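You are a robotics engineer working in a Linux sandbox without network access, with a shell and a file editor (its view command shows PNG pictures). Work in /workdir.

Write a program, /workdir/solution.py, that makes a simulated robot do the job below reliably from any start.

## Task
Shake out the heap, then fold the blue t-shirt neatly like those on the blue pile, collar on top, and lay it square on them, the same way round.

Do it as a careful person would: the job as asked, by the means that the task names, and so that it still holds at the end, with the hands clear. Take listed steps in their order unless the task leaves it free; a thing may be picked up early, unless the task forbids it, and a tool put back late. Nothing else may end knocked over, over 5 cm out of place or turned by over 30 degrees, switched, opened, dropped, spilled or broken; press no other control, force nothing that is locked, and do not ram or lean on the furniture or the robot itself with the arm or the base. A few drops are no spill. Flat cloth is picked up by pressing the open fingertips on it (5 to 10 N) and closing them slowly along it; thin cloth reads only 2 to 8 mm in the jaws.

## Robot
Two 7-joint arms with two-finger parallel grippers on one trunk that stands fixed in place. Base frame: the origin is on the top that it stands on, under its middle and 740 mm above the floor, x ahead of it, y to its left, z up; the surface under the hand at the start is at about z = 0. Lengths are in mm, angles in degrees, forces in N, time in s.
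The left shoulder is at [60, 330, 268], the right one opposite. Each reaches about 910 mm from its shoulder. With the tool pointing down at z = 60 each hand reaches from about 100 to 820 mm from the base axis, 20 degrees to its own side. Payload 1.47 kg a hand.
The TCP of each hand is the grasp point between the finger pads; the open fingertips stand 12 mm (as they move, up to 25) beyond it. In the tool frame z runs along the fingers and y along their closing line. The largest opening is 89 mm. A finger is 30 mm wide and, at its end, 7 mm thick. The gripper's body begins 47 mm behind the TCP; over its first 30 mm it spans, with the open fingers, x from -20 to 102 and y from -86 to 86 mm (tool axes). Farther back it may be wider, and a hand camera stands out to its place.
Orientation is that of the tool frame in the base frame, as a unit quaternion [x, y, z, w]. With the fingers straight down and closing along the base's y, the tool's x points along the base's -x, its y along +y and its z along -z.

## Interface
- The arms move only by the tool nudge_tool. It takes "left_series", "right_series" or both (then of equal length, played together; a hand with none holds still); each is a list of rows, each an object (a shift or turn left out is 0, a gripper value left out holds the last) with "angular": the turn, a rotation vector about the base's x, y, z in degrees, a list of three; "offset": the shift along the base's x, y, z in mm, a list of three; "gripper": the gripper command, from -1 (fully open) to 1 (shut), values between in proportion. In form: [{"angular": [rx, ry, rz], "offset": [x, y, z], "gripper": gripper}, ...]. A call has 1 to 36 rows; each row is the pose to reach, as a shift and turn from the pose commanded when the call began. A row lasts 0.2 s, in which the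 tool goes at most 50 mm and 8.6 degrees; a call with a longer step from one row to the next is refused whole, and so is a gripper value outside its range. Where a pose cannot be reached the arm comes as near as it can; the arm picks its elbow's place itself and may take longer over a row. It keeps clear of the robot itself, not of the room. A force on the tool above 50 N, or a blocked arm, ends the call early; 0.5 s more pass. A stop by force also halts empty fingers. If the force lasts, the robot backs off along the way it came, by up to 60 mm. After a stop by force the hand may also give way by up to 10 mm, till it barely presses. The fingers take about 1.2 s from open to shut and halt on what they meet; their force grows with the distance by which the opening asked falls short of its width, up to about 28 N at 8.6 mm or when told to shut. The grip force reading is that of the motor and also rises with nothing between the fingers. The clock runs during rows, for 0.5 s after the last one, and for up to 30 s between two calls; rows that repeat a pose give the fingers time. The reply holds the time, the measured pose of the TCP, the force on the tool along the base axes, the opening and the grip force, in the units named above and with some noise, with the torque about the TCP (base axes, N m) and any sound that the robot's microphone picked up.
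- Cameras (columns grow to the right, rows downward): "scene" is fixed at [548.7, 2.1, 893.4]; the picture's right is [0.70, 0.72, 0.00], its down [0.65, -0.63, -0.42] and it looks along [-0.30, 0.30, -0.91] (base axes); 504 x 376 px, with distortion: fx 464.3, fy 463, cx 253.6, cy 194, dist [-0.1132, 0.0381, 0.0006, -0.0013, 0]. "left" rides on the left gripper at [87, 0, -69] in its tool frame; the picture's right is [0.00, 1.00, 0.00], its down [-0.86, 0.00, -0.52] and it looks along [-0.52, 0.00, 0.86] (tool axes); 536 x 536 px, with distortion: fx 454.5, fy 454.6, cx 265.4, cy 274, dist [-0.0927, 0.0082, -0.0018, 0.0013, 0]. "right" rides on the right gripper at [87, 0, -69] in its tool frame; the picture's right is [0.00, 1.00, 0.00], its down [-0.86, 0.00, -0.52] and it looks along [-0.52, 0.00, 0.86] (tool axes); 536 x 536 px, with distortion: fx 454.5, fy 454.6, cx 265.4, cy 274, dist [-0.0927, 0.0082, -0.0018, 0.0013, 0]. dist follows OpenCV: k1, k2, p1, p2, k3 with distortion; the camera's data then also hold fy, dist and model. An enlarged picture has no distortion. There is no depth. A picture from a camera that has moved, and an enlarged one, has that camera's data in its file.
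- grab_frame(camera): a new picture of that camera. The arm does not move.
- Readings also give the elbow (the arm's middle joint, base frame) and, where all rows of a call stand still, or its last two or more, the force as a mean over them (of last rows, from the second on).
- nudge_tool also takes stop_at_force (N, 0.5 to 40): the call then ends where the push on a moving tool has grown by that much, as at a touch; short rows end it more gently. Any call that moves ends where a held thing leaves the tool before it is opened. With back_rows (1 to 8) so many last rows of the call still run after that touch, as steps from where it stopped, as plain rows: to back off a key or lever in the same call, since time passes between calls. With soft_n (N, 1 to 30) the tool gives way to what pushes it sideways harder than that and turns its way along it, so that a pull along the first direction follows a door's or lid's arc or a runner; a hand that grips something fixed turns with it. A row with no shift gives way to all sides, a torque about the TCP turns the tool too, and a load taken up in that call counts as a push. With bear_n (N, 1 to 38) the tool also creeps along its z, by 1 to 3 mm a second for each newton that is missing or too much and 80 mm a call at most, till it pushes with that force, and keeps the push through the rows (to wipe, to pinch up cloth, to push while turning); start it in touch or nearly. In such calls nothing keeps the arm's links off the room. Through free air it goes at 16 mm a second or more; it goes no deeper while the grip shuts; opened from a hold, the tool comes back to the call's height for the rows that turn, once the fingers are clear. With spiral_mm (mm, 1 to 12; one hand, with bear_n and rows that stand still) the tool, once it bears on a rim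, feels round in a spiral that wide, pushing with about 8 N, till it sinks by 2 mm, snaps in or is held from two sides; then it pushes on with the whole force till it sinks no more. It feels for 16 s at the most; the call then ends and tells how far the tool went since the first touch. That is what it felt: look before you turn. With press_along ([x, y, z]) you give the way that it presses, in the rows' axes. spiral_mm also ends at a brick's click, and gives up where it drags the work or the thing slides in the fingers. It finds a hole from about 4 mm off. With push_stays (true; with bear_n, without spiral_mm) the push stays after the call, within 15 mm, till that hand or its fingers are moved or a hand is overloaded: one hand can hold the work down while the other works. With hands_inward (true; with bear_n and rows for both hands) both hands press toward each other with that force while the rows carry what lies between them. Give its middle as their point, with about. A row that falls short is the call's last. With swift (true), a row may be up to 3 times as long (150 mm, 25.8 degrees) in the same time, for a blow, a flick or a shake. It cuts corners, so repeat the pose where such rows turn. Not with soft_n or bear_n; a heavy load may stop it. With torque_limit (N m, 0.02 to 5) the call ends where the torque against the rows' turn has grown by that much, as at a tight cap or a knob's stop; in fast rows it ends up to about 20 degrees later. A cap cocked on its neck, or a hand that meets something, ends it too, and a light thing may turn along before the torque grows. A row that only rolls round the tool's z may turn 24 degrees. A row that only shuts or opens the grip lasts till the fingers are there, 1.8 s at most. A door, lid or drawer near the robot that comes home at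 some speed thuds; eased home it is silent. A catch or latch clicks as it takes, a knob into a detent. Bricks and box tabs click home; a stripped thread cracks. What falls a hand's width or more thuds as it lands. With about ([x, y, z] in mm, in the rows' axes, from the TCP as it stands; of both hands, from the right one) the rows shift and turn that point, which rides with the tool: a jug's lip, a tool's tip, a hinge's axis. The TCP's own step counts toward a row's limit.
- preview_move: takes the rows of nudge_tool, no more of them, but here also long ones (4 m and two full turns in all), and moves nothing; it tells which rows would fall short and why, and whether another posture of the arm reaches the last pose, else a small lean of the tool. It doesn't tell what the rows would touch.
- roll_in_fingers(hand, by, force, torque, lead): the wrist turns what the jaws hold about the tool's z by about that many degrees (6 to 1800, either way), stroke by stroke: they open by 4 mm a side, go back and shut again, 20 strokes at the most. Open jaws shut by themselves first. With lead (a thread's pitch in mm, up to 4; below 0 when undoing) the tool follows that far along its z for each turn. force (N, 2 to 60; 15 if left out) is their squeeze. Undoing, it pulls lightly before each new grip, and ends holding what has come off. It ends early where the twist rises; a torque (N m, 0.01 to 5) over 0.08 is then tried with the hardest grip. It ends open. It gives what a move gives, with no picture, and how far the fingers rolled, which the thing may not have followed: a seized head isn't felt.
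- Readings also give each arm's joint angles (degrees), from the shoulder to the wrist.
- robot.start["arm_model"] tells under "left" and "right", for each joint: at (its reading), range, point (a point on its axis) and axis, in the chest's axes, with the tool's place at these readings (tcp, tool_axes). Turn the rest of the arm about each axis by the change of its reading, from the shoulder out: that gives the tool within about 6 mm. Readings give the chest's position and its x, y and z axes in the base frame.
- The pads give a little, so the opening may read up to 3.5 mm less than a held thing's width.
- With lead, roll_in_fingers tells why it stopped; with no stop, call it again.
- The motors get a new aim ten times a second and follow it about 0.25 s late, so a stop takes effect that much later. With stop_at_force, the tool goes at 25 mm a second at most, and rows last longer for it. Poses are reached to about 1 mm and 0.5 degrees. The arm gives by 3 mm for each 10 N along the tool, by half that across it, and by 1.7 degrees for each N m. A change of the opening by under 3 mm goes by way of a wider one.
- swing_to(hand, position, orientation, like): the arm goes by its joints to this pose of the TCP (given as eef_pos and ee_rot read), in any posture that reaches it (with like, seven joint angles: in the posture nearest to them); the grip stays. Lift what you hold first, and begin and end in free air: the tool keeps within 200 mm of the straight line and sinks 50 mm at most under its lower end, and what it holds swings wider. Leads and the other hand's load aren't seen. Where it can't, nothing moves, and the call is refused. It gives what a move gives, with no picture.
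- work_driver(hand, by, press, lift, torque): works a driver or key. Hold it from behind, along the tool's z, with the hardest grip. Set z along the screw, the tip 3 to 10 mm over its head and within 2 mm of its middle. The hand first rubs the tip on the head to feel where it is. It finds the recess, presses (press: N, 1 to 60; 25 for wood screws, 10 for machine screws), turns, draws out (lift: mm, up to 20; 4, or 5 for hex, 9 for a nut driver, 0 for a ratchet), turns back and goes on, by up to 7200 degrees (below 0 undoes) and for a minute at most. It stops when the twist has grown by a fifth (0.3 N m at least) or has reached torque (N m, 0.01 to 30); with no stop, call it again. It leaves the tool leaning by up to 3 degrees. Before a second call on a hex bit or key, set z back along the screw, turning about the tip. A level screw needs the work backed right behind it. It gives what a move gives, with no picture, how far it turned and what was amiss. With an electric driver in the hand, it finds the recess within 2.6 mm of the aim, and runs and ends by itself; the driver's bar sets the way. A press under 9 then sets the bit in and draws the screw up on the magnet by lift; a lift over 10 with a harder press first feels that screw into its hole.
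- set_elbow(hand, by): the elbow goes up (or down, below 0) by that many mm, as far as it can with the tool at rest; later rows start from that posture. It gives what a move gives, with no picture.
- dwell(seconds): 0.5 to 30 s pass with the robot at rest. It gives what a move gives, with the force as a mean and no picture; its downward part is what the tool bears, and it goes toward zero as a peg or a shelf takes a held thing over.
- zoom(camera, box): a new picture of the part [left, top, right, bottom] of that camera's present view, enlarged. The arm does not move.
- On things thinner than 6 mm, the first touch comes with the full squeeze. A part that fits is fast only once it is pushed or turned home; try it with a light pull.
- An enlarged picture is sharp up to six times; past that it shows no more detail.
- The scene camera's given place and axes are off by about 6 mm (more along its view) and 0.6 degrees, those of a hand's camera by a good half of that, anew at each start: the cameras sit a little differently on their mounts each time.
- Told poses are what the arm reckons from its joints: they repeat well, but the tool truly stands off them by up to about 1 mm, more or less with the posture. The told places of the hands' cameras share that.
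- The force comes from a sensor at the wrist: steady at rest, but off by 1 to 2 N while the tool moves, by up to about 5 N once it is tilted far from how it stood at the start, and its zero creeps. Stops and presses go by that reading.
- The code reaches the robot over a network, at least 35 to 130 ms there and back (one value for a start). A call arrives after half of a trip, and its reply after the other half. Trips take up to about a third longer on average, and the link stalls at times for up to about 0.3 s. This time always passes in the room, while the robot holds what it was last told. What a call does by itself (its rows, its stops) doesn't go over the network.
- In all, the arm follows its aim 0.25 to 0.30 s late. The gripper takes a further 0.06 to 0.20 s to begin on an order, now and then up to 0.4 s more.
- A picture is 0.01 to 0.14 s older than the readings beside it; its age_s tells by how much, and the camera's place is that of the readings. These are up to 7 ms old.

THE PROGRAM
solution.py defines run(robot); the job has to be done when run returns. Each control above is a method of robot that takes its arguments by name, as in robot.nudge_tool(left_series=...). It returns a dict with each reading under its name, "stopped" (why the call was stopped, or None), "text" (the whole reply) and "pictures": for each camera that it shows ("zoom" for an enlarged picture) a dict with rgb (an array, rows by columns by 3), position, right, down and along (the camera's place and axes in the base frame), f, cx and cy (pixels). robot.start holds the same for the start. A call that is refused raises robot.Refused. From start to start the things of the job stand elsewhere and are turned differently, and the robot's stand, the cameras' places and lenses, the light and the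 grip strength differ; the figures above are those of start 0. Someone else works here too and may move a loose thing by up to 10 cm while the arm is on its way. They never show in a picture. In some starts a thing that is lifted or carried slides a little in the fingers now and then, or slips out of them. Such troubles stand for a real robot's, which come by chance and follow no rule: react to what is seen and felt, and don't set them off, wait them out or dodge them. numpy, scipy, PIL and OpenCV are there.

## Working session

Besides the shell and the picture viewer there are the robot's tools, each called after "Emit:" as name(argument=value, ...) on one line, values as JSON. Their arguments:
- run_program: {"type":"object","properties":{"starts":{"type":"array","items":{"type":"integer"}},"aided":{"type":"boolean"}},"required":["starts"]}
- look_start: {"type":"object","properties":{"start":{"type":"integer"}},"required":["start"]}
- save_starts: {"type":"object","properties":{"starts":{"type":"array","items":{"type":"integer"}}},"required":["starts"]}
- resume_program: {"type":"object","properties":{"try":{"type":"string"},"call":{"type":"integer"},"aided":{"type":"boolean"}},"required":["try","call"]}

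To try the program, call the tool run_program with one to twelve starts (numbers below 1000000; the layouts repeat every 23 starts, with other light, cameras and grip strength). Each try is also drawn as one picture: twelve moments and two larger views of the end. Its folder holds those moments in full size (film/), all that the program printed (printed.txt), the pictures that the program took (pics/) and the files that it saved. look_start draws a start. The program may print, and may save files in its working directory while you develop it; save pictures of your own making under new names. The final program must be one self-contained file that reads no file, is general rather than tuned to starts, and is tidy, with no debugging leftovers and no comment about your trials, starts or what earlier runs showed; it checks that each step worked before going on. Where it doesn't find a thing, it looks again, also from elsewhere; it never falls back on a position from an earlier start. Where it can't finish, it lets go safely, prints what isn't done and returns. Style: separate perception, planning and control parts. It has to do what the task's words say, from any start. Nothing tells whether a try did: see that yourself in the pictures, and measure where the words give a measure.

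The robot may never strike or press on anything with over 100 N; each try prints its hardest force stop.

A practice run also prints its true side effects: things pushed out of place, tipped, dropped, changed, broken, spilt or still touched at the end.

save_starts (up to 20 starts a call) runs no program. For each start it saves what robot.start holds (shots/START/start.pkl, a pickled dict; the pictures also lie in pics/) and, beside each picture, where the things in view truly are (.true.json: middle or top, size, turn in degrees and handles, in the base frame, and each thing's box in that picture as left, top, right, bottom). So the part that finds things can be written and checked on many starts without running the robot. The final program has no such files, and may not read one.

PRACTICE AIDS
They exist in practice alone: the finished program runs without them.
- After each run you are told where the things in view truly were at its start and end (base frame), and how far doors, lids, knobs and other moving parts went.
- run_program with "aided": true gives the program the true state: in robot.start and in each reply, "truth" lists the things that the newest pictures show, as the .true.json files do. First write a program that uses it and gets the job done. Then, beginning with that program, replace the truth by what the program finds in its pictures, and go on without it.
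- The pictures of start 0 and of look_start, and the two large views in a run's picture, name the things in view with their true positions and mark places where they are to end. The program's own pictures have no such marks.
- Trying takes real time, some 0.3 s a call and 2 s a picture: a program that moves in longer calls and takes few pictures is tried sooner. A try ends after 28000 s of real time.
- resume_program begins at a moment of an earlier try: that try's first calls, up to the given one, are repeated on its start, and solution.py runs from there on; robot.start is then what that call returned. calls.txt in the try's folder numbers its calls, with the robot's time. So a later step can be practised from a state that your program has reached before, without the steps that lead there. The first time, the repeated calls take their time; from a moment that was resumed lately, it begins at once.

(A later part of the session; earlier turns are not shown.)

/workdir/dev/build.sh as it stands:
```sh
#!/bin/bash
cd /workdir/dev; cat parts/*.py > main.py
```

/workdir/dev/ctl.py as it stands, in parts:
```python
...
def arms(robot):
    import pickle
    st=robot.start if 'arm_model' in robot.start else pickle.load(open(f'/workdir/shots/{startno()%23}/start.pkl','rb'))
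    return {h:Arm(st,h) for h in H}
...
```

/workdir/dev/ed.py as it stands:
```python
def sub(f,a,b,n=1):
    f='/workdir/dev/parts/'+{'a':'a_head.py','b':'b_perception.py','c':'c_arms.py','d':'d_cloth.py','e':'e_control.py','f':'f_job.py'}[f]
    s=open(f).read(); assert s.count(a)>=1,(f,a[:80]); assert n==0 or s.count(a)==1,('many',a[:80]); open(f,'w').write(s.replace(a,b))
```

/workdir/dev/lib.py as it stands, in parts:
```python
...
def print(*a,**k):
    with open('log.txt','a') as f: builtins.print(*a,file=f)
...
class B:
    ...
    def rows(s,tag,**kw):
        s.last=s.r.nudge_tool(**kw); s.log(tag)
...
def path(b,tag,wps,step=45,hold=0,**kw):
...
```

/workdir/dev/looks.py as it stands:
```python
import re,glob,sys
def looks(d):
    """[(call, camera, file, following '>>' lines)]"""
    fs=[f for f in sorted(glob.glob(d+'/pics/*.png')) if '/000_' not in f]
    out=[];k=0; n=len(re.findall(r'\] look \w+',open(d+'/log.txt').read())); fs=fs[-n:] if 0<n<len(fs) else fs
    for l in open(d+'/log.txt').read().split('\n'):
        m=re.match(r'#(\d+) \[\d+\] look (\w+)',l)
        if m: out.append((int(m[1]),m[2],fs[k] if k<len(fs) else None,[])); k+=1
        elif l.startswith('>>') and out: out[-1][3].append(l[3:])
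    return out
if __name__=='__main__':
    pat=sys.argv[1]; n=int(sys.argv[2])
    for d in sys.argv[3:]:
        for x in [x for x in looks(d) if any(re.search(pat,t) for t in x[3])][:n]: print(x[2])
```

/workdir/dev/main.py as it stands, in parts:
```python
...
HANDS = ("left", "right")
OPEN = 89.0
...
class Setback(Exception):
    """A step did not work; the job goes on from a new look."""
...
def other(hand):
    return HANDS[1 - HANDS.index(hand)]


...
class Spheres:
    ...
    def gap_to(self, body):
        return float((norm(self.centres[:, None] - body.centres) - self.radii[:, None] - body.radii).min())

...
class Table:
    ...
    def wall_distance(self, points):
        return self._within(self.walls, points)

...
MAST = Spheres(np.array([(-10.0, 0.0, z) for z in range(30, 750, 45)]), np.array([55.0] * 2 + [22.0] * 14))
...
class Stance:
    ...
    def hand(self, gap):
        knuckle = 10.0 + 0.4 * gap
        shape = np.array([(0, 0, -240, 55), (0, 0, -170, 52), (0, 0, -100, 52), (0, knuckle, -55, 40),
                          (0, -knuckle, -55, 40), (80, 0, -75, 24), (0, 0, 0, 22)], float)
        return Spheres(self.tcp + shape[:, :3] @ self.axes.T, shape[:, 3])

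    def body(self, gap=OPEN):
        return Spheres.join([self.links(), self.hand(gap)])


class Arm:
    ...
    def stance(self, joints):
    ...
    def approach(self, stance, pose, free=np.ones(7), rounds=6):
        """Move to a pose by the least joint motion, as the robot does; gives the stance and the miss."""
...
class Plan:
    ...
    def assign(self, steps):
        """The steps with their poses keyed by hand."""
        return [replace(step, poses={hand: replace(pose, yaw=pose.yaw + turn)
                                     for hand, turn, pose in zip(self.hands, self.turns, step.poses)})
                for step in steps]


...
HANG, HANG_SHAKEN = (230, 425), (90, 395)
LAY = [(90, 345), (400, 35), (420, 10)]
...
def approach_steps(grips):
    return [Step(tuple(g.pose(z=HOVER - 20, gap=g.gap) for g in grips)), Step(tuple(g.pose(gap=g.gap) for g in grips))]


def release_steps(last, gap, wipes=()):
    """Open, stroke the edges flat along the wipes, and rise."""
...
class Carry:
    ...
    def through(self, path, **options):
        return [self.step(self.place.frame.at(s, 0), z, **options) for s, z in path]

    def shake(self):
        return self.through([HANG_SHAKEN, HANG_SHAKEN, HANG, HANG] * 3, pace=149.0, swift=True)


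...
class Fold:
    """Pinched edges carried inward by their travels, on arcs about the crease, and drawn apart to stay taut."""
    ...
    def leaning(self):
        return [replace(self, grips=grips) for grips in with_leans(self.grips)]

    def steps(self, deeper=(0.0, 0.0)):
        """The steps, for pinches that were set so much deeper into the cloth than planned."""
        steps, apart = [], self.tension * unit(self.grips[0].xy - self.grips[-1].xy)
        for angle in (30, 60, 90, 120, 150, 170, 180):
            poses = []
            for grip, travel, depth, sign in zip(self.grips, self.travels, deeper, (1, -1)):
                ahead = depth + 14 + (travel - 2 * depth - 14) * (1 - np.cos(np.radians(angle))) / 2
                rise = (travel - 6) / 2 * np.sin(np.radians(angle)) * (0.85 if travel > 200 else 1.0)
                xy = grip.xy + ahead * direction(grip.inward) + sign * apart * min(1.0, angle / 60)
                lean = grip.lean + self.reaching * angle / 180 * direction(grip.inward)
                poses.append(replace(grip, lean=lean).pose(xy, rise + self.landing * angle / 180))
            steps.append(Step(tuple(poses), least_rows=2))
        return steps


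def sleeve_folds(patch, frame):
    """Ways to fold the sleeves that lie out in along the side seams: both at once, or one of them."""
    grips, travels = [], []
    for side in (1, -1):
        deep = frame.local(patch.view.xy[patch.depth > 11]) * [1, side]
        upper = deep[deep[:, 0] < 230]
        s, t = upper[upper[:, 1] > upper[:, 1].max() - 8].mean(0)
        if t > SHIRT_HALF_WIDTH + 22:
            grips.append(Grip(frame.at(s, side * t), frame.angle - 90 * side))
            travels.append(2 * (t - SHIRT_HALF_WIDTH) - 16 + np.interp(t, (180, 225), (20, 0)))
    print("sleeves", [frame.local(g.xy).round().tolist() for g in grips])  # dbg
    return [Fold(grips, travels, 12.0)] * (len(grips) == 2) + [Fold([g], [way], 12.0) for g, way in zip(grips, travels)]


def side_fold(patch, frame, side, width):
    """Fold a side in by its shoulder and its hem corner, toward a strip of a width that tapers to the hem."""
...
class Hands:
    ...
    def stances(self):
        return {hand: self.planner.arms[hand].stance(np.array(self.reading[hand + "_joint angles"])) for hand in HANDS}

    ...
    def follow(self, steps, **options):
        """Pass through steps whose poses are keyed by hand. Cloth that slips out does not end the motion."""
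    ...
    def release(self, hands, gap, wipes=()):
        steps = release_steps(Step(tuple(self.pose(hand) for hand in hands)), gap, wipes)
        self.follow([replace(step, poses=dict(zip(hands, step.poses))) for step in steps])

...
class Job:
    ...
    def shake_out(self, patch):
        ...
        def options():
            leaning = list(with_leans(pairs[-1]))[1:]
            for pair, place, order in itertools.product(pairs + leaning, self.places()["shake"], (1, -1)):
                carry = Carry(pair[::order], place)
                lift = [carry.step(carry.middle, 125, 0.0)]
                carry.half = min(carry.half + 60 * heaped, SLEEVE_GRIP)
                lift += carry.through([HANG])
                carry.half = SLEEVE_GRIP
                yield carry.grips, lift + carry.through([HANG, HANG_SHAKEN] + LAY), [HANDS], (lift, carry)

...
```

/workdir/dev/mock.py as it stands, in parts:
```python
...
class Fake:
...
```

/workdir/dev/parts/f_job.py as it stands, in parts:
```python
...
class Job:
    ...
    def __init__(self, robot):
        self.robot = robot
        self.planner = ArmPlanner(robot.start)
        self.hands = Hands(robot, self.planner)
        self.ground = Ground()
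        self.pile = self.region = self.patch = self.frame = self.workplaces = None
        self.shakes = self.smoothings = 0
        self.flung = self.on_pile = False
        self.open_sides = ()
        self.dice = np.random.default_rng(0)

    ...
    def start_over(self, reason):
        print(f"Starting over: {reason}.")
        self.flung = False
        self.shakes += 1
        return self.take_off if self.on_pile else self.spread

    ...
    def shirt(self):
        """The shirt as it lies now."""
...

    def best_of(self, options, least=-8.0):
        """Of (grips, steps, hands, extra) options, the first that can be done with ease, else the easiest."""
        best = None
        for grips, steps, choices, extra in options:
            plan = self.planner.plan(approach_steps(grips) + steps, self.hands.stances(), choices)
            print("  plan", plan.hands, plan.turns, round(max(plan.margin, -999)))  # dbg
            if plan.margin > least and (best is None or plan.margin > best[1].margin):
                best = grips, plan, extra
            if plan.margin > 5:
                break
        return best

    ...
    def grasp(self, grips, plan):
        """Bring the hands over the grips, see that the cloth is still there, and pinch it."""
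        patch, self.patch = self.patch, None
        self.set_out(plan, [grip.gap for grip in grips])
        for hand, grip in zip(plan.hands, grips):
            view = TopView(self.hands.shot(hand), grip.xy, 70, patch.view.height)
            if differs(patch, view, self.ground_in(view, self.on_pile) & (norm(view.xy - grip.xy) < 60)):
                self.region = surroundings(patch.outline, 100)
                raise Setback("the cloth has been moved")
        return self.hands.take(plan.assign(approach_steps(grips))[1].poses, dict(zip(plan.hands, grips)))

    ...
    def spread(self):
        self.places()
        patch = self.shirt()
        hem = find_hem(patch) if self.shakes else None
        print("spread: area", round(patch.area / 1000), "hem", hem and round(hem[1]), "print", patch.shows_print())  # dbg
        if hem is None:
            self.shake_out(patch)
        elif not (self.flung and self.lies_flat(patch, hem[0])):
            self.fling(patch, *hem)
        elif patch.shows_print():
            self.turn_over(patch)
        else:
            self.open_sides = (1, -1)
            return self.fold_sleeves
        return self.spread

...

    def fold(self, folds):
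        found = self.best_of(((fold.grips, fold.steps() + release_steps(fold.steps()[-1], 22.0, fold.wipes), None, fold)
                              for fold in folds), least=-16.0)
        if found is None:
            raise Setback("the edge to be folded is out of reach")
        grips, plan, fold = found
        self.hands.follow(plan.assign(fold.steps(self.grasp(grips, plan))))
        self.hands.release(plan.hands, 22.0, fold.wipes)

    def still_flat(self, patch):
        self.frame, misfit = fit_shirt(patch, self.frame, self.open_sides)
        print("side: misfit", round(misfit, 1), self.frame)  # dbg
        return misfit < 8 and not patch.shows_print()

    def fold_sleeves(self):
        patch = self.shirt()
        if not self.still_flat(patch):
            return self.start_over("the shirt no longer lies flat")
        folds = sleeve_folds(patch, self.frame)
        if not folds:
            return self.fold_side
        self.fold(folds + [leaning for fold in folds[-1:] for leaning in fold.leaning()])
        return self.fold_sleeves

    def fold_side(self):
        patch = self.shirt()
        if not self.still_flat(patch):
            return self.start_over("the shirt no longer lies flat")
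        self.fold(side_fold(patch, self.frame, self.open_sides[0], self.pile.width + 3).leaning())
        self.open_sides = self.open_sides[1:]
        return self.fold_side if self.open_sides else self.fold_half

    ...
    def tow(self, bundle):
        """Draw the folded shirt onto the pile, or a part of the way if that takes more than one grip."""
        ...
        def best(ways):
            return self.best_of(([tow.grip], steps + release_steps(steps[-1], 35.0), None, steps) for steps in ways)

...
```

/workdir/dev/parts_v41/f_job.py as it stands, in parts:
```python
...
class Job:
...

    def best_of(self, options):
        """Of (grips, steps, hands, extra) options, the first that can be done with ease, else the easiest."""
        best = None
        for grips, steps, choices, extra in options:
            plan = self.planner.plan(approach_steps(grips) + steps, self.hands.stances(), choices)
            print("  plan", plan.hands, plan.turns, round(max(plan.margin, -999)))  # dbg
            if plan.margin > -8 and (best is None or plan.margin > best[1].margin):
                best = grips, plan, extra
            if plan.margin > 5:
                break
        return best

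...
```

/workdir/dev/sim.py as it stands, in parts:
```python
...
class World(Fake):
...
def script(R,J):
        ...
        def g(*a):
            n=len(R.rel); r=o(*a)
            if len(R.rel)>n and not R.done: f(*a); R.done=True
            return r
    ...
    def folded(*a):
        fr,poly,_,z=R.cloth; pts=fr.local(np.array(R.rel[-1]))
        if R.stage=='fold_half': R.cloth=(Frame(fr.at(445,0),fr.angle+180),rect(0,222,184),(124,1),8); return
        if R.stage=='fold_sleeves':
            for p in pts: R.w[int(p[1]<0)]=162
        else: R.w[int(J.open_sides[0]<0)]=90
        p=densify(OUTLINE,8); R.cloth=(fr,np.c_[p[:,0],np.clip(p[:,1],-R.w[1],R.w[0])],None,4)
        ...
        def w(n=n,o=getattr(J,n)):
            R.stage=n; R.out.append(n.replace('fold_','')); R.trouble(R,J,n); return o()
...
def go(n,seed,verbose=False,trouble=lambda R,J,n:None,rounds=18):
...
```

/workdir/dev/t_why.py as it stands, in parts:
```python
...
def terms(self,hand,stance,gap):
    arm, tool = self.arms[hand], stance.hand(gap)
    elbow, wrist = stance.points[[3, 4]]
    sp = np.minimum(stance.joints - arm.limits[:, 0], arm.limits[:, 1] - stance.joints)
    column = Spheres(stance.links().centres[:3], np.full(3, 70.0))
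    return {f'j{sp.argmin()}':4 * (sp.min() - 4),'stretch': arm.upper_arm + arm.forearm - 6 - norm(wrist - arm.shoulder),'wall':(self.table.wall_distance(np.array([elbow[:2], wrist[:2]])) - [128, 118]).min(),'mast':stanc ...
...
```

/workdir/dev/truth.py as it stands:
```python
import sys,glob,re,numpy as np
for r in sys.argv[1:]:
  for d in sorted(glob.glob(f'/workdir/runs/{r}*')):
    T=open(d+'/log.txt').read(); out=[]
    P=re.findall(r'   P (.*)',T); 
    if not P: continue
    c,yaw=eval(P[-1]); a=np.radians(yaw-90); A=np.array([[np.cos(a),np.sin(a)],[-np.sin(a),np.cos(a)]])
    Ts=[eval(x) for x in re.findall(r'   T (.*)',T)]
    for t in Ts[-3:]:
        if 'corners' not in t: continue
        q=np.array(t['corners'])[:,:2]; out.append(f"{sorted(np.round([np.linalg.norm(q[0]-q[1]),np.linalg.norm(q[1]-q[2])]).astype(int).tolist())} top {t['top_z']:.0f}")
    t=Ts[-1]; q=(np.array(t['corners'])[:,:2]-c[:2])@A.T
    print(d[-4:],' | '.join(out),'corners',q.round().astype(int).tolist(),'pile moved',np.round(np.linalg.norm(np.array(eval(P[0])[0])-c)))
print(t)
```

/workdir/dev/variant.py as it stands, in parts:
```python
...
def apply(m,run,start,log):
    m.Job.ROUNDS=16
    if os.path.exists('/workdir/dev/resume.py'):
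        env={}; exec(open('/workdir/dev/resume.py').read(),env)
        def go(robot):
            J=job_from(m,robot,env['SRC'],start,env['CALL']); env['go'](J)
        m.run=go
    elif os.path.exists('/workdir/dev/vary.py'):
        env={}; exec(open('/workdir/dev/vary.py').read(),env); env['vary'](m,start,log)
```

```bash
cd /workdir/dev; cat > /tmp/e.py <<'E'
import sys; sys.path.insert(0,'/workdir/dev')
from ed import sub
sub('f','def best_of(self, options, least=-8.0):','def best_of(self, options):')
sub('f','if plan.margin > least and','if plan.margin > -8 and')
sub('f','self.planner.plan(approach_steps(grips) + steps, self.hands.stances(), choices)','self.planner.plan(approach_steps(grips) + steps + release_steps(steps[-1], 30.0),\n                                     self.hands.stances(), choices)')
sub('f','''([tow.grip], steps + release_steps(steps[-1], 35.0), None, steps)''','''([tow.grip], steps, None, steps)''')
s=open('parts/f_job.py').read()
a=s.index('    def fold(self'); b=s.index('    def still_flat')
s=s[:a]+'''    def fold(self, folds, by_parts=()):
        """Do the first of the folds that is in reach; failing that, the parts one after the other."""
        found = self.best_of((fold.grips, fold.steps(), None, fold) for fold in folds)
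        if found is not None:
            grips, plan, fold = found
            self.hands.follow(plan.assign(fold.steps(self.grasp(grips, plan))))
            self.hands.release(plan.hands, 22.0, fold.wipes)
        elif by_parts:
            for part in by_parts:
                self.fold(part.leaning())
        else:
            raise Setback("the edge to be folded is out of reach")

'''+s[b:]
open('parts/f_job.py','w').write(s)
sub('f','''        patch, self.patch = self.patch, None
        self.set_out''','''        patch, self.patch = self.shirt(), None
        self.set_out''')
sub('f','''        folds = sleeve_folds(patch, self.frame)
        if not folds:
            return self.fold_side
        self.fold(folds + [leaning for fold in folds[-1:] for leaning in fold.leaning()])
        return self.fold_sleeves
''','''        fold = sleeve_fold(patch, self.frame)
        if not fold.grips:
            return self.fold_side
        self.sleeve_folds += 1
        if self.sleeve_folds > 3:
            return self.start_over("a sleeve does not stay folded in")
        self.fold([fold], fold.parts())
        return self.fold_sleeves
''')
sub('f','''        self.fold(side_fold(patch, self.frame, self.open_sides[0], self.pile.width + 3).leaning())
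''','''        fold = side_fold(patch, self.frame, self.open_sides[0], self.pile.width + 3)
        self.fold(fold.leaning(), fold.parts())
''')
sub('f','''            self.open_sides = (1, -1)
            return self.fold_sleeves''','''            self.open_sides, self.sleeve_folds = (1, -1), 0
            return self.fold_sleeves''')
sub('f','self.shakes = self.smoothings = 0','self.shakes = self.sleeve_folds = self.smoothings = 0')
sub('d','''def sleeve_folds(patch, frame):
    """Ways to fold the sleeves that lie out in along the side seams: both at once, or one of them."""''','''def sleeve_fold(patch, frame):
    """Fold the sleeves that lie out in along the side seams."""''')
sub('d','''    return [Fold(grips, travels, 12.0)] * (len(grips) == 2) + [Fold([g], [way], 12.0) for g, way in zip(grips, travels)]
''','''    return Fold(grips, travels, 12.0)
''')
sub('d','''    def steps(self, deeper=(0.0, 0.0)):''','''    def parts(self):
        return [replace(self, grips=[grip], travels=[travel]) for grip, travel in zip(self.grips, self.travels)]

    def steps(self, deeper=(0.0, 0.0)):''')
s=open('sim.py').read()
s=s.replace("else: R.w[int(J.open_sides[0]<0)]=90","elif pts[:,0].max()>300: R.w[int(J.open_sides[0]<0)]=90")
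open('sim.py','w').write(s)
E
python3 /tmp/e.py; ./build.sh; (for s in 0 2; do python3 sim.py $s 3; done > /tmp/s1.txt 2>&1 &  for s in 1 3; do python3 sim.py $s 3; done 2>&1 | cut -c1-900; wait); cut -c1-900 /tmp/s1.txt
```

```text
L3 s1 True 25s t198 min-14 survey spread [none] spread SHAKEd spread FLING spread sleeves sleeves side [none] side half transfer inspect
L3 s3 True 24s t230 min3 survey spread [none] spread SHAKEd spread FLING spread FLING spread sleeves [none] [4] sleeves side [none] side half [-0] transfer inspect
L3 s0 True 41s t280 min-113 survey spread [none] spread SHAKEu spread [none] FLING spread [none] SHAKEd spread FLING spread FLING spread sleeves [none] sleeves side [none] side half transfer inspect
L3 s2 True 32s t236 min-12 survey spread [none] spread SHAKEu spread [none] FLING spread [-6] OVER spread FLING spread sleeves sleeves side [none] side half transfer inspect
```

```bash
cd /workdir/dev; cat > t_min.py <<'E'
from sim import *
import traceback
from t_terms import terms
on=Fake.nudge_tool
def nt(s,**k):
    m0=s.minm; s.minm=999; j0={h:s.st[h].joints.round() for h in HANDS}; r=on(s,**k)
    if s.minm<-10: builtins.print(round(s.minm),[f.name for f in traceback.extract_stack()[-7:-1]],j0,{h:(s.st[h].tcp.round(),s.st[h].joints.round(),{a:round(b) for a,b in terms(s.pl,h,s.st[h],s.g[h]).items() if b<10}) for h in HANDS})
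    s.minm=min(m0,s.minm); return r
Fake.nudge_tool=nt
go(int(sys.argv[2]),int(sys.argv[1]))
E
(echo "from sim import *"; sed -n '2,7p' t_why.py) > t_terms.py; python3 t_min.py 0 3 > /tmp/s1.txt & python3 t_min.py 1 3; wait; cat /tmp/s1.txt
```

```text
-14 ['fold', 'rel', 'release', 'follow', '_send', '_call'] {'left': array([ 32.,  36.,  -0., 100.,   0.,  44., -96.]), 'right': array([-40., -11.,  67., 160.,  24.,  26., -47.])} {'left': (array([532.,  37., 165.]), array([ 32.,  20.,  -0., 102.,   0.,  58., -97.]), {}), 'right': (array([ 328., -198.,  165.]), array([-21., -42.,  45., 154.,  32.,  63., -52.]), {'wall': -14})}
L3 s1 True 24s t198 min-14 survey spread [none] spread SHAKEd spread FLING spread sleeves sleeves side [none] side half transfer inspect
-85 ['turn_over', 'g', 'shake_out', 'follow', '_send', '_call'] {'left': array([  9.,  -6.,  47.,  84.,   4., 100.,  79.]), 'right': array([-110.,   12.,   97.,   80.,  -12.,  101.,  -37.])} {'left': (array([ 100., -120.,   34.]), array([ 35.,  25.,  49., 131., -33.,  36., 130.]), {}), 'right': (array([ 295., -591.,   34.]), array([-134.,   19.,   81.,  151.,  -38.,   31.,  -42.]), {'wall': -79})}
-113 ['shake_out', 'rel', 'release', 'follow', '_send', '_call'] {'left': array([ 35.,  25.,  49., 131., -33.,  36., 130.]), 'right': array([-134.,   19.,   81.,  151.,  -38.,   31.,  -42.])} {'left': (array([ 100., -120.,  165.]), array([ 15.,   3.,  71., 127.,  -3.,  52., 109.]), {'mast': 7}), 'right': (array([ 295., -591.,  165.]), array([-169.,   33.,  124.,  145.,  -31.,   59.,  -44.]), {'j0': 9, 'wall': -113})}
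L3 s0 True 47s t280 min-113 survey spread [none] spread SHAKEu spread [none] FLING spread [none] SHAKEd spread FLING spread FLING spread sleeves [none] sleeves side [none] side half transfer inspect
```

```bash
cd /workdir/dev; python3 - <<'E'
from ed import sub
sub('f','lift + carry.through([HANG, HANG_SHAKEN] + LAY), [HANDS]','lift + carry.through([HANG]) + carry.shake() + carry.through(LAY), [HANDS]')
E
./build.sh; sed -i 's/ROUNDS=16/ROUNDS=18/' variant.py; python3 t_min.py 0 3 > /tmp/s1.txt & python3 sim.py 0 0 8 20 5; wait; cat /tmp/s1.txt; ls resume.py vary.py
```

```text
L0 s0 True 18s t169 min19 survey spread SHAKEu spread FLING spread sleeves sleeves side side half transfer inspect
L8 s0 True 14s t173 min15 survey spread SHAKEu spread FLING spread sleeves sleeves side side half transfer inspect
L20 s0 True 13s t175 min8 survey spread SHAKEu spread FLING spread sleeves sleeves side side half transfer inspect
L5 s0 True 25s t209 min7 survey spread [none] spread SHAKEu spread FLING spread sleeves sleeves side side half transfer inspect
-85 ['turn_over', 'g', 'shake_out', 'follow', '_send', '_call'] {'left': array([18., -5., 39., 84.,  3., 99., 79.]), 'right': array([-110.,   12.,   97.,   80.,  -12.,  101.,  -37.])} {'left': (array([ 100., -120.,   34.]), array([ 40.,  23.,  44., 131., -28.,  35., 127.]), {}), 'right': (array([ 295., -591.,   34.]), array([-134.,   19.,   81.,  151.,  -38.,   31.,  -42.]), {'wall': -79})}
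-113 ['shake_out', 'rel', 'release', 'follow', '_send', '_call'] {'left': array([ 40.,  23.,  44., 131., -28.,  35., 127.]), 'right': array([-134.,   19.,   81.,  151.,  -38.,   31.,  -42.])} {'left': (array([ 100., -120.,  165.]), array([ 26.,   2.,  59., 127.,  -2.,  52., 108.]), {'mast': 5}), 'right': (array([ 295., -591.,  165.]), array([-169.,   33.,  124.,  145.,  -31.,   59.,  -44.]), {'j0': 9, 'wall': -113})}
L3 s0 True 67s t280 min-113 survey spread [none] spread SHAKEu spread [none] FLING spread [none] [-2] SHAKEd spread FLING spread FLING spread sleeves [none] sleeves side [none] side half transfer inspectls: cannot access 'resume.py': No such file or directory
ls: cannot access 'vary.py': No such file or directory
```

```bash
cd /workdir/dev; python3 - <<'E'
from ed import sub
sub('c','''    def margin(self, hand, stance, gap=OPEN):''','''    def wall_margin(self, stance, gap=OPEN):
        tool = stance.hand(gap)
        return min((self.table.wall_distance(stance.points[[3, 4], :2]) - [128, 118]).min(),
                   (self.table.wall_distance(tool.centres[:, :2]) - tool.radii).min() - 15)

    def nears_wall(self, hand, stance, poses):
        """Whether following the poses would bring an arm close to a wall, and closer than it is."""
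        least = min(-28.0, self.wall_margin(stance, 0.0) - 10)
        stances = itertools.accumulate(poses, lambda now, pose: self.arms[hand].approach(now, pose)[0], initial=stance)
        return any(self.wall_margin(now, 0.0) < least for now in stances)

    def margin(self, hand, stance, gap=OPEN):''')
sub('c','''        arm, tool = self.arms[hand], stance.hand(gap)
        elbow, wrist = stance.points[[3, 4]]
''','''        arm, wrist = self.arms[hand], stance.points[4]
''')
sub('c','''                   (self.table.wall_distance(np.array([elbow[:2], wrist[:2]])) - [128, 118]).min(),
                   (self.table.wall_distance(tool.centres[:, :2]) - tool.radii).min() - 15,
                   stance.body(gap).gap_to(MAST) - 15, tool.gap_to(column) - 25)''','''                   self.wall_margin(stance, gap), stance.body(gap).gap_to(MAST) - 15,
                   stance.hand(gap).gap_to(column) - 25)''')
sub('e','''        for hand in rows[0]:
            start =''','''        for hand in rows[0]:
            if self.planner.nears_wall(hand, self.stances()[hand], [row[hand] for row in rows]):
                raise Setback(f"the {hand} arm would come too near a wall")
            start =''')
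E
./build.sh; python3 sim.py 0 0 8 & python3 sim.py 0 3; wait
```

```text
L0 s0 True 15s t169 min19 survey spread SHAKEu spread FLING spread sleeves sleeves side side half transfer inspect
L8 s0 True 16s t173 min15 survey spread SHAKEu spread FLING spread sleeves sleeves side side half transfer inspect
L3 s0 False 113s t295 min-11 survey spread [none] spread SHAKEu spread [none] FLING spread [none] [-2] <Setback: the right arm would come too near a wall> <Setback: the right arm would come too near a wall> spread [none] FLING spread [none] FLING spread [none] FLING spread [none] FLING spread [none] SHAKEd spread FLING spread sleeves sleeves side [-7] side <Setback: the arms have no free way to the next step> side <Setback: the arms have no free way to the next step> side <Setback: the arms have no free way to the next step> <Starting over: the last step failed three times.>
```

Emit:
run_program(starts=[2441,2443,2445,2448,2451,2452,2454,2455,2456,2457,2459,2460], aided=true)

```text
start 2441: the program ran to its end; ended at 281 s after 152 calls; force stops 0; side effects: print tee is still touched; picture: runs/043_start2441/film.png
truly, at the start (base frame, mm): blue t-shirt middle [366.0, -375.0, 36.0], its own corners (two of the hem, then the upper outer ends) [[415.0, -313.0, 2.0], [379.0, -377.0, 2.0], [264.0, -357.0, 1.0], [466.0, -382.0, 1.0]], the middle of its top edge [306.0, -433.0, 5.0], 20% lying open; folded blue t-shirt middle [623.0, -217.0, 31.0], turned 125.0 degrees; folded blue t-shirt middle [614.0, -222.0, 10.0], turned 122.0 degrees
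truly, at the end (base frame, mm): blue t-shirt middle [339.0, -348.0, 24.0], its own corners (two of the hem, then the upper outer ends) [[332.0, -153.0, 2.0], [193.0, -290.0, 2.0], [261.0, -526.0, 113.0], [477.0, -219.0, 1.0]], the middle of its top edge [459.0, -454.0, 14.0], 61% lying open

start 2443: the program ran to its end; ended at 295 s after 141 calls; force stops 0; side effects: none; picture: runs/043_start2443/film.png
truly, at the start (base frame, mm): blue t-shirt middle [413.0, 454.0, 36.0], its own corners (two of the hem, then the upper outer ends) [[335.0, 468.0, 2.0], [408.0, 466.0, 2.0], [443.0, 355.0, 1.0], [373.0, 545.0, 1.0]], the middle of its top edge [492.0, 428.0, 5.0], 20% lying open
truly, at the end (base frame, mm): blue t-shirt middle [105.0, 537.0, 55.0], its own corners (two of the hem, then the upper outer ends) [[186.0, 563.0, 53.0], [166.0, 554.0, 56.0], [129.0, 502.0, 56.0], [135.0, 537.0, 52.0]], the middle of its top edge [218.0, 545.0, 43.0], 26% lying open; folded blue t-shirt middle [114.0, 545.0, 31.0], turned -79.0 degrees; folded blue t-shirt middle [125.0, 557.0, 10.0], turned -81.0 degrees

start 2445: the program ran to its end; ended at 245 s after 130 calls; force stops 0; side effects: none; picture: runs/043_start2445/film.png
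truly, at the start (base frame, mm): blue t-shirt middle [483.0, 157.0, 36.0], its own corners (two of the hem, then the upper outer ends) [[411.0, 189.0, 2.0], [481.0, 170.0, 2.0], [489.0, 53.0, 1.0], [466.0, 255.0, 1.0]], the middle of its top edge [553.0, 112.0, 5.0], 19% lying open; folded blue t-shirt middle [325.0, 446.0, 31.0], turned -137.0 degrees; folded blue t-shirt middle [332.0, 440.0, 10.0], turned -139.0 degrees
truly, at the end (base frame, mm): blue t-shirt middle [317.0, 456.0, 55.0], its own corners (two of the hem, then the upper outer ends) [[374.0, 413.0, 52.0], [364.0, 394.0, 52.0], [285.0, 413.0, 62.0], [367.0, 473.0, 59.0]], the middle of its top edge [394.0, 372.0, 43.0], 27% lying open; folded blue t-shirt middle [324.0, 446.0, 31.0], turned -137.0 degrees; folded blue t-shirt middle [332.0, 440.0, 10.0], turned -139.0 degrees

start 2448: the program ran to its end; ended at 233 s after 121 calls; force stops 0; side effects: none; picture: runs/043_start2448/film.png
truly, at the start (base frame, mm): blue t-shirt middle [466.0, 138.0, 36.0], its own corners (two of the hem, then the upper outer ends) [[434.0, 210.0, 2.0], [473.0, 149.0, 2.0], [401.0, 57.0, 1.0], [519.0, 222.0, 1.0]], the middle of its top edge [489.0, 57.0, 5.0], 19% lying open; folded blue t-shirt middle [356.0, 461.0, 31.0], turned -134.0 degrees; folded blue t-shirt middle [366.0, 456.0, 10.0], turned -137.0 degrees
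truly, at the end (base frame, mm): blue t-shirt middle [347.0, 477.0, 55.0], its own corners (two of the hem, then the upper outer ends) [[399.0, 438.0, 45.0], [406.0, 419.0, 48.0], [290.0, 422.0, 46.0], [432.0, 529.0, 50.0]], the middle of its top edge [438.0, 405.0, 43.0], 27% lying open; folded blue t-shirt middle [356.0, 461.0, 31.0], turned -134.0 degrees; folded blue t-shirt middle [366.0, 456.0, 10.0], turned -137.0 degrees

start 2451: the program ran to its end; ended at 246 s after 128 calls; force stops 0; side effects: none; picture: runs/043_start2451/film.png
truly, at the start (base frame, mm): blue t-shirt middle [537.0, 180.0, 36.0], its own corners (two of the hem, then the upper outer ends) [[466.0, 216.0, 2.0], [536.0, 193.0, 2.0], [538.0, 77.0, 1.0], [525.0, 279.0, 1.0]], the middle of its top edge [605.0, 133.0, 5.0], 20% lying open; folded blue t-shirt middle [345.0, 500.0, 31.0], turned -132.0 degrees; folded blue t-shirt middle [357.0, 496.0, 10.0], turned -134.0 degrees
truly, at the end (base frame, mm): blue t-shirt middle [331.0, 514.0, 55.0], its own corners (two of the hem, then the upper outer ends) [[387.0, 456.0, 56.0], [363.0, 452.0, 47.0], [346.0, 479.0, 52.0], [395.0, 547.0, 70.0]], the middle of its top edge [413.0, 444.0, 46.0], 26% lying open; folded blue t-shirt middle [344.0, 500.0, 31.0], turned -132.0 degrees; folded blue t-shirt middle [357.0, 496.0, 10.0], turned -134.0 degrees

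start 2452: the program ran to its end; ended at 231 s after 121 calls; force stops 0; side effects: none; picture: runs/043_start2452/film.png
truly, at the start (base frame, mm): blue t-shirt middle [547.0, 206.0, 36.0], its own corners (two of the hem, then the upper outer ends) [[474.0, 236.0, 2.0], [545.0, 219.0, 2.0], [556.0, 103.0, 1.0], [527.0, 304.0, 1.0]], the middle of its top edge [619.0, 164.0, 5.0], 19% lying open; folded blue t-shirt middle [345.0, 478.0, 31.0], turned -143.0 degrees; folded blue t-shirt middle [349.0, 468.0, 10.0], turned -145.0 degrees
truly, at the end (base frame, mm): blue t-shirt middle [331.0, 491.0, 55.0], its own corners (two of the hem, then the upper outer ends) [[376.0, 431.0, 53.0], [348.0, 423.0, 51.0], [286.0, 401.0, 55.0], [312.0, 500.0, 60.0]], the middle of its top edge [408.0, 401.0, 43.0], 27% lying open; folded blue t-shirt middle [343.0, 481.0, 31.0], turned -142.0 degrees; folded blue t-shirt middle [349.0, 468.0, 10.0], turned -145.0 degrees

start 2454: the program ran to its end; ended at 499 s after 242 calls; force stops 0; side effects: none; picture: runs/043_start2454/film.png
truly, at the start (base frame, mm): blue t-shirt middle [532.0, 226.0, 36.0], its own corners (two of the hem, then the upper outer ends) [[487.0, 292.0, 2.0], [537.0, 238.0, 2.0], [482.0, 135.0, 1.0], [570.0, 318.0, 1.0]], the middle of its top edge [568.0, 151.0, 5.0], 20% lying open; folded blue t-shirt middle [345.0, 475.0, 31.0], turned -132.0 degrees; folded blue t-shirt middle [358.0, 472.0, 10.0], turned -134.0 degrees
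truly, at the end (base frame, mm): blue t-shirt middle [385.0, 50.0, 6.0], its own corners (two of the hem, then the upper outer ends) [[656.0, 34.0, 11.0], [513.0, 229.0, 12.0], [175.0, 201.0, 8.0], [444.0, -158.0, 4.0]], the middle of its top edge [264.0, 11.0, 2.0], 78% lying open

start 2455: the program ran to its end; ended at 260 s after 133 calls; force stops 0; side effects: none; picture: runs/043_start2455/film.png
truly, at the start (base frame, mm): blue t-shirt middle [652.0, 343.0, 36.0], its own corners (two of the hem, then the upper outer ends) [[621.0, 416.0, 2.0], [659.0, 354.0, 2.0], [586.0, 263.0, 1.0], [707.0, 427.0, 1.0]], the middle of its top edge [673.0, 263.0, 5.0], 20% lying open; folded blue t-shirt middle [497.0, 608.0, 31.0], turned -150.0 degrees; folded blue t-shirt middle [504.0, 601.0, 10.0], turned -152.0 degrees
truly, at the end (base frame, mm): blue t-shirt middle [485.0, 623.0, 55.0], its own corners (two of the hem, then the upper outer ends) [[540.0, 568.0, 51.0], [508.0, 555.0, 54.0], [441.0, 562.0, 49.0], [550.0, 623.0, 61.0]], the middle of its top edge [534.0, 518.0, 43.0], 27% lying open; folded blue t-shirt middle [497.0, 608.0, 31.0], turned -150.0 degrees; folded blue t-shirt middle [504.0, 601.0, 10.0], turned -152.0 degrees; yellow towel middle [76.0, -515.0, 26.0], its own corners [[74.0, -531.0, 3.0], [6.0, -603.0, 28.0], [15.0, -573.0, 52.0], [200.0, -479.0, 10.0]], 21% lying open

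start 2456: the program ran to its end; ended at 308 s after 213 calls; force stops 0; side effects: none; picture: runs/043_start2456/film.png
truly, at the start (base frame, mm): blue t-shirt middle [457.0, 147.0, 36.0], its own corners (two of the hem, then the upper outer ends) [[399.0, 201.0, 2.0], [459.0, 160.0, 2.0], [428.0, 47.0, 1.0], [473.0, 245.0, 1.0]], the middle of its top edge [508.0, 82.0, 5.0], 19% lying open; folded blue t-shirt middle [307.0, 440.0, 31.0], turned -143.0 degrees; folded blue t-shirt middle [312.0, 431.0, 10.0], turned -146.0 degrees
truly, at the end (base frame, mm): blue t-shirt middle [457.0, 147.0, 36.0], its own corners (two of the hem, then the upper outer ends) [[399.0, 201.0, 2.0], [459.0, 160.0, 2.0], [428.0, 47.0, 1.0], [473.0, 245.0, 1.0]], the middle of its top edge [508.0, 82.0, 5.0], 19% lying open

start 2457: the program ran to its end; ended at 238 s after 134 calls; force stops 0; side effects: none; picture: runs/043_start2457/film.png
truly, at the start (base frame, mm): blue t-shirt middle [615.0, 284.0, 36.0], its own corners (two of the hem, then the upper outer ends) [[577.0, 353.0, 2.0], [621.0, 295.0, 2.0], [557.0, 198.0, 1.0], [661.0, 372.0, 1.0]], the middle of its top edge [644.0, 205.0, 5.0], 20% lying open; folded blue t-shirt middle [487.0, 592.0, 31.0], turned -131.0 degrees; folded blue t-shirt middle [500.0, 588.0, 10.0], turned -134.0 degrees
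truly, at the end (base frame, mm): blue t-shirt middle [470.0, 610.0, 55.0], its own corners (two of the hem, then the upper outer ends) [[515.0, 572.0, 56.0], [487.0, 553.0, 52.0], [453.0, 551.0, 69.0], [533.0, 634.0, 67.0]], the middle of its top edge [560.0, 522.0, 43.0], 27% lying open; folded blue t-shirt middle [487.0, 592.0, 31.0], turned -131.0 degrees; folded blue t-shirt middle [500.0, 588.0, 10.0], turned -134.0 degrees; yellow towel middle [76.0, -515.0, 26.0], its own corners [[74.0, -531.0, 3.0], [6.0, -603.0, 28.0], [15.0, -573.0, 52.0], [200.0, -479.0, 10.0]], 21% lying open

start 2459: the program ran to its end; ended at 235 s after 124 calls; force stops 0; side effects: none; picture: runs/043_start2459/film.png
truly, at the start (base frame, mm): blue t-shirt middle [537.0, 196.0, 36.0], its own corners (two of the hem, then the upper outer ends) [[465.0, 230.0, 2.0], [535.0, 209.0, 2.0], [541.0, 92.0, 1.0], [522.0, 295.0, 1.0]], the middle of its top edge [606.0, 150.0, 5.0], 19% lying open; folded blue t-shirt middle [345.0, 459.0, 31.0], turned -130.0 degrees; folded blue t-shirt middle [359.0, 457.0, 10.0], turned -132.0 degrees
truly, at the end (base frame, mm): blue t-shirt middle [336.0, 468.0, 55.0], its own corners (two of the hem, then the upper outer ends) [[393.0, 432.0, 53.0], [387.0, 407.0, 45.0], [351.0, 425.0, 58.0], [384.0, 464.0, 59.0]], the middle of its top edge [424.0, 389.0, 43.0], 28% lying open; folded blue t-shirt middle [344.0, 460.0, 31.0], turned -130.0 degrees; folded blue t-shirt middle [359.0, 457.0, 10.0], turned -132.0 degrees

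start 2460: the program ran to its end; ended at 265 s after 124 calls; force stops 0; side effects: none; picture: runs/043_start2460/film.png
truly, at the start (base frame, mm): blue t-shirt middle [596.0, 314.0, 36.0], its own corners (two of the hem, then the upper outer ends) [[554.0, 381.0, 2.0], [602.0, 326.0, 2.0], [543.0, 225.0, 1.0], [637.0, 405.0, 1.0]], the middle of its top edge [629.0, 238.0, 5.0], 19% lying open; folded blue t-shirt middle [377.0, 519.0, 31.0], turned -132.0 degrees; folded blue t-shirt middle [389.0, 515.0, 10.0], turned -135.0 degrees
truly, at the end (base frame, mm): blue t-shirt middle [366.0, 524.0, 55.0], its own corners (two of the hem, then the upper outer ends) [[431.0, 483.0, 48.0], [424.0, 478.0, 49.0], [349.0, 490.0, 51.0], [402.0, 498.0, 54.0]], the middle of its top edge [456.0, 447.0, 43.0], 26% lying open; folded blue t-shirt middle [377.0, 519.0, 31.0], turned -132.0 degrees; folded blue t-shirt middle [389.0, 515.0, 10.0], turned -135.0 degrees
```

```bash
cd /workdir/dev; python3 rep.py 043 250 half:,transfer:,inspect2,inspect | cut -c1-1500; python3 truth.py 043 | cut -c1-250
```

```text
2441 L3 S27 | [-30] | [-30] | [-43] | [-55] | [-9] | [-9] | p2.0 | S41 | S31 | p0.0 | p0.8 | S27 | S27 | p2.0/3.2 | p0.4 | p0.0 | Setback: the fingers got no hold of the cloth | S23 | Setback: the left hand fell short of its goal | Setback: the left hand fell short of its goal | #128 swing_to REFUSED it found no way there; nothing moved | refused right [-42. -21.   2. 164.   1.  37.  57.] [-41. -21.   2. 164.   0.  37. 165.] [  41.   33.   41.  114.  -30.   44. -118.] | Setback: the left hand fell short of its goal | Setback: the left hand fell short of its goal | Starting over: the last step failed three times. | Setback: the left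 hand fell short of its goal | Setback: the left hand fell short of its goal | Setback: the left hand fell short of its goal | Setback: the left hand fell short of its goal | Setback: the left hand fell short of its goal | Setback: the left hand fell short of its goal | Starting over: the last step failed three times. | Setback: the left hand fell short of its goal | Setback: the left hand fell short of its goal | Setback: the left hand fell short of its goal | Setback: the left hand fell short of its goal | Setback: the left hand fell short of its goal | Setback: the left hand fell short of its goal | Starting over: the last step failed three times. | Setback: the left hand fell short of its goal | Setback: the left hand fell short of its goal | Setback: the left hand fell short of its goal | Setback: the left hand fell short of its goal | Setback:
2443 L5 S27 | S51 | S97 | S139 | flat 420 1.5 | sleeves [[121.0, 206.0], [114.0, -186.0]] | sleeves [] | strip 438 171 174/172/171/167/159 | bundle 231 183 out 3 emblem [126. 9.] 7376 | inspect: box 219 183 -2.0 s -0.0 6.0 t 3.0 9.0 emblem [130.  18.] 6568 slack 12 skew 0 | inspect: box 221 187 -3.0 s -1.0 8.0 t -2.0 11.0 emblem [128.  16.] 6764 slack -5 skew 0 | top ['77.0'] t ['294.8'] 
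2445 L7 S29 | S96 | S148 | flat 428 1.9 | sleeves [[121.0, 221.0], [111.0, -225.0]] | sleeves [] | #73 swing_to REFUSED it found no way there; nothing moved | refused right [  26.   19.    5.  104.   -2.   58. -103.] [  42.  -58.    6.  121.    8.   57. -103.] [ 38. -36.   0. 120.  -0.  65.  -0.] | strip 440 182 186/183/181/176/175 | p0.3/4.1 | bundle 225 194 out 8 emblem [120. -8.] 6004 | inspect: box 219 186 2.5 s 0.0 5.0 t -17.0 4.0 emblem [128.  -3.] 5854 slack 11 skew -3 | inspect: box 218 191 1.5 s -0.0 6.0 t -10.0 13.0 emblem [126.  12.] 6221 slack -9 skew -13 | top ['81.0'] t ['245.1'] 
2448 L10 S28 | S102 | S137 | flat 422 1.9 | sleeves [[112.0, -231.0]] | sleeves [] | strip 439 175 175/172/175/174/160 | bundle 233 187 out 9 emblem [119. -13.] 6240 | inspect: box 225 181 3.5 s -3.0 14.0 t -12.0 7.0 emblem [127. -11.] 5951 slack 19 skew 4 | inspect: box 225 186 5.0 s -1.0 14.0 t -14.0 8.0 emblem [124. -11.] 6525 slack 1 skew 3 | top ['81.0'] t ['232.5'] 
2451 L13 S28 | p2.0/3.7 | S90 | S142 | flat 432 2.9 | sleeves [[112.0, 223.0], [111.0, -201.0]] | sleeves [] | strip 438 181 186/184/182/179/170 | bundle 226 193 out 7 emblem [125. -2.] 7280 | inspect: box 217 183 -3.5 s 3.0 8.0 t -3.0 21.0 emblem [137.   5.] 6021 slack 7 skew -10 | inspect: box 219 190 -4.0 s 3.0 8.0 t -9.0 18.0 emblem [133.  -5.] 6777 slack -4 skew -3 | top ['83.0'] t ['246.3'] 
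2452 L14 S28 | p1.6/3.1 | S94 | S139 | flat 439 2.0 | sleeves [] | strip 440 177 183/177/174/174/166 | bundle 230 186 out 8 emblem [122. -8.] 6352 | inspect: box 222 178 -2.0 s 2.0 11.0 t -3.0 9.0 emblem [133.  -5.] 5857 slack 15 skew 1 | inspect: box 223 181 -2.5 s 2.0 11.0 t -6.0 11.0 emblem [130.  -5.] 6404 slack 4 skew 0 | inspect: box 223 183 -2.5 s 2.0 12.0 t -6.0 11.0 emblem [130.  -3.] 6707 slack -3 skew -2 | top ['83.0'] t ['231.2'] 
2454 L16 S28 | S96 | S132 | flat 409 4.5 | sleeves [[122.0, 207.0], [104.0, -221.0]] | sleeves [] | strip 424 182 185/182/182/176/153 | none | Starting over: the last fold went awry. | S40 | p4.1/0.0 | p2.0 | Setback: stopped in row 12 (right hand): the held thing left the tool; the commanded pose is now the measured one | S30 | S90 | p1.5/2.8 | S93 | S70 | [-112] | [-106] | [-109] | [-105] | [-99] | [-98] | S66 | flat 252 45.3 | [-81] | [-81] | [-86] | [-86] | [-60] | [-60] | [-94] | [-94] | [-56] | [-56] | [-100] | [-100] | S95 | [-50] | p0.0/3.6 | S108 | [-47] | [-47] | [-66] | [-66] | [-10] | [-10] | [-70] | [-70] | [-76] | [-76] | [-75] | [-75] | [-69] | [-69] | [-88] | [-88] | [-38] | [-38] | Not done: the shirt does not lie neatly folded on the pile. | top ['30.0'] t ['498.9'] PILE MOVED
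2455 L17 S28 | S53 | S104 | S144 | flat 432 1.8 | sleeves [[91.0, 203.0], [106.0, -226.0]] | sleeves [] | strip 438 180 173/177/179/180/171 | bundle 239 181 out 4 emblem [125. -1.] 6488 | inspect: box 229 175 -2.5 s 4.0 17.0 t -6.0 8.0 emblem [130.   4.] 5733 slack 16 skew -4 | inspect: box 228 181 -3.0 s 2.0 16.0 t -6.0 11.0 emblem [125.   7.] 5983 slack 2 skew -5 | top ['83.0'] t ['259.5'] 
2456 L18 Setback: the pile could not be measured | Setback: the pile is not in sight | Setback: the pile is not in sight | Setback: the pile is not in sight | Setback: the pile is not in sight | Setback: the arms have no free way to the next step | Setback: the arms have no free way to the next step | Setback: the arms have no free way to the next step | Setback: the arms have no free way to the next step | Setback: the arms have no free way to the next step | Setback: the arms have no free way to the next step | Setback: the arms have no free way to the next step | Setback: the arms have no free way to the next step | Setback: the arms have no free way to the next step | Setback: the arms have no free way to the next step | Setback: the arms have no free way to the next step | Setback: the arms have no free way to the next step | Setback: the arms have no free way to the next step | Not done: the shirt does not lie neatly folded on the pile. | top ['125.0'] t ['308.1'] 
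2457 L19 S29 | p1.9/2.7 | S92 | S154 | flat 441 2.6 | sleeves [[106.0, 232.0], [112.0, -233.0]] | sleeves [] | strip 447 182 177/177/180/180/176 | p0.0/3.4 | bundle 241 177 out 2 emblem [121. -7.] 6640 | inspect: box 239 173 -1.5 s -5.0 24.0 t -3.0 -3.0 emblem [127.  -5.] 6775 slack 8 skew -4 | Starting over: it hangs over the pile's edge. | Setback: the pile is out of reach | Setback: the pile is out of reach | Setback: the pile is out of reach | Starting over: the last step failed three times. | Setback: the pile is out of reach | Setback: the pile is out of reach | Setback: the pile is out of reach | Starting over: the last step failed three times. | Setback: the pile is out of reach | Not done: the shirt does not lie neatly folded on the pile. | top ['80.0'] t ['238.0'] 
2459 L21 S29 | S95 | S139 | flat 439 2.9 | sleeves [[106.0, 182.0], [98.0, -184.0]] | sleeves [] | strip 442 183 198/186/180/180/171 | bundle 228 195 out 3 emblem [122. -7.] 6884 | inspect: box 223 191 0.5 s -2.0 5.0 t -9.0 11.0 emblem [129.  -1.] 6388 slack 7 skew -2 | inspect: box 222 200 0.5 s -2.0 6.0 t -11.0 14.0 emblem [126.  -7.] 5904 slack -4 skew 2 | top ['84.0'] t ['235.1'] 
2460 L22 S28 | [0] | [0] | [0] | [0] | [0] | [0] | S94 | S142 | flat 419 4.6 | sleeves [[120.0, 220.0], [108.0, -225.0]] | sleeves [] | strip 439 177 184/180/178/169/156 | bundle 209 182 out 8 emblem [111. -9.] 6548 | inspect: box 217 185 1.0 s 0.0 1.0 t -3.0 12.0 emblem [131.  -1.] 6016 slack 9 skew -1 | inspect: box 217 188 1.0 s -2.0 1.0 t -3.0 13.0 emblem [128.  -1.] 6516 slack -2 skew -1 | top ['83.0'] t ['264.6'] 
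2441 [282, 297] top 77 | [265, 307] top 77 | [218, 316] top 77 corners [[-291, 108], [-489, 16], [-443, -296], [-214, -186]] pile moved 55.0
2443 [172, 212] top 42 | [154, 206] top 81 | [154, 208] top 77 corners [[109, -75], [113, 79], [-94, 94], [-84, -86]] pile moved 0.0
2445 [185, 195] top 47 | [172, 191] top 81 | [172, 196] top 81 corners [[111, -85], [106, 87], [-90, 95], [-88, -97]] pile moved 1.0
2448 [168, 216] top 41 | [163, 204] top 82 | [163, 205] top 81 corners [[120, -81], [104, 81], [-100, 65], [-86, -101]] pile moved 0.0
2451 [171, 196] top 44 | [166, 185] top 83 | [169, 185] top 83 corners [[112, -92], [107, 77], [-77, 102], [-88, -78]] pile moved 1.0
2452 [163, 203] top 84 | [172, 204] top 84 | [171, 206] top 83 corners [[116, 78], [-90, 94], [-95, -77], [111, -85]] pile moved 4.0
2454 [248, 322] top 57 | [219, 303] top 41 | [312, 318] top 30 corners [[-172, 48], [-206, 364], [-510, 297], [-494, -8]] pile moved 11.0
2455 [177, 212] top 41 | [168, 205] top 82 | [172, 209] top 83 corners [[121, 86], [-87, 97], [-87, -75], [114, -93]] pile moved 0.0
2456 [55, 220] top 125 corners [[-218, 18], [-393, 151], [-426, 107], [-246, -34]] pile moved 0.0
2457 [139, 422] top 34 | [176, 208] top 40 | [164, 213] top 80 corners [[122, -93], [133, 71], [-79, 82], [-93, -81]] pile moved 0.0
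2459 [177, 200] top 38 | [171, 202] top 78 | [163, 203] top 84 corners [[113, -80], [109, 83], [-93, 98], [-88, -100]] pile moved 1.0
2460 [166, 192] top 46 | [153, 193] top 84 | [152, 194] top 83 corners [[109, -77], [102, 75], [-91, 88], [-85, -94]] pile moved 0.0
{'centre': [366.0, 524.0, 55.0], 'corners': [[348.0, 649.0, 53.0], [251.0, 532.0, 57.0], [386.0, 393.0, 55.0], [503.0, 532.0, 51.0]], 'top_z': 83.0, 'own_corners': [[431.0, 483.0, 48.0], [424.0, 478.0, 49.0], [349.0, 490.0, 51.0], [402.0, 498.0, 54.0
```

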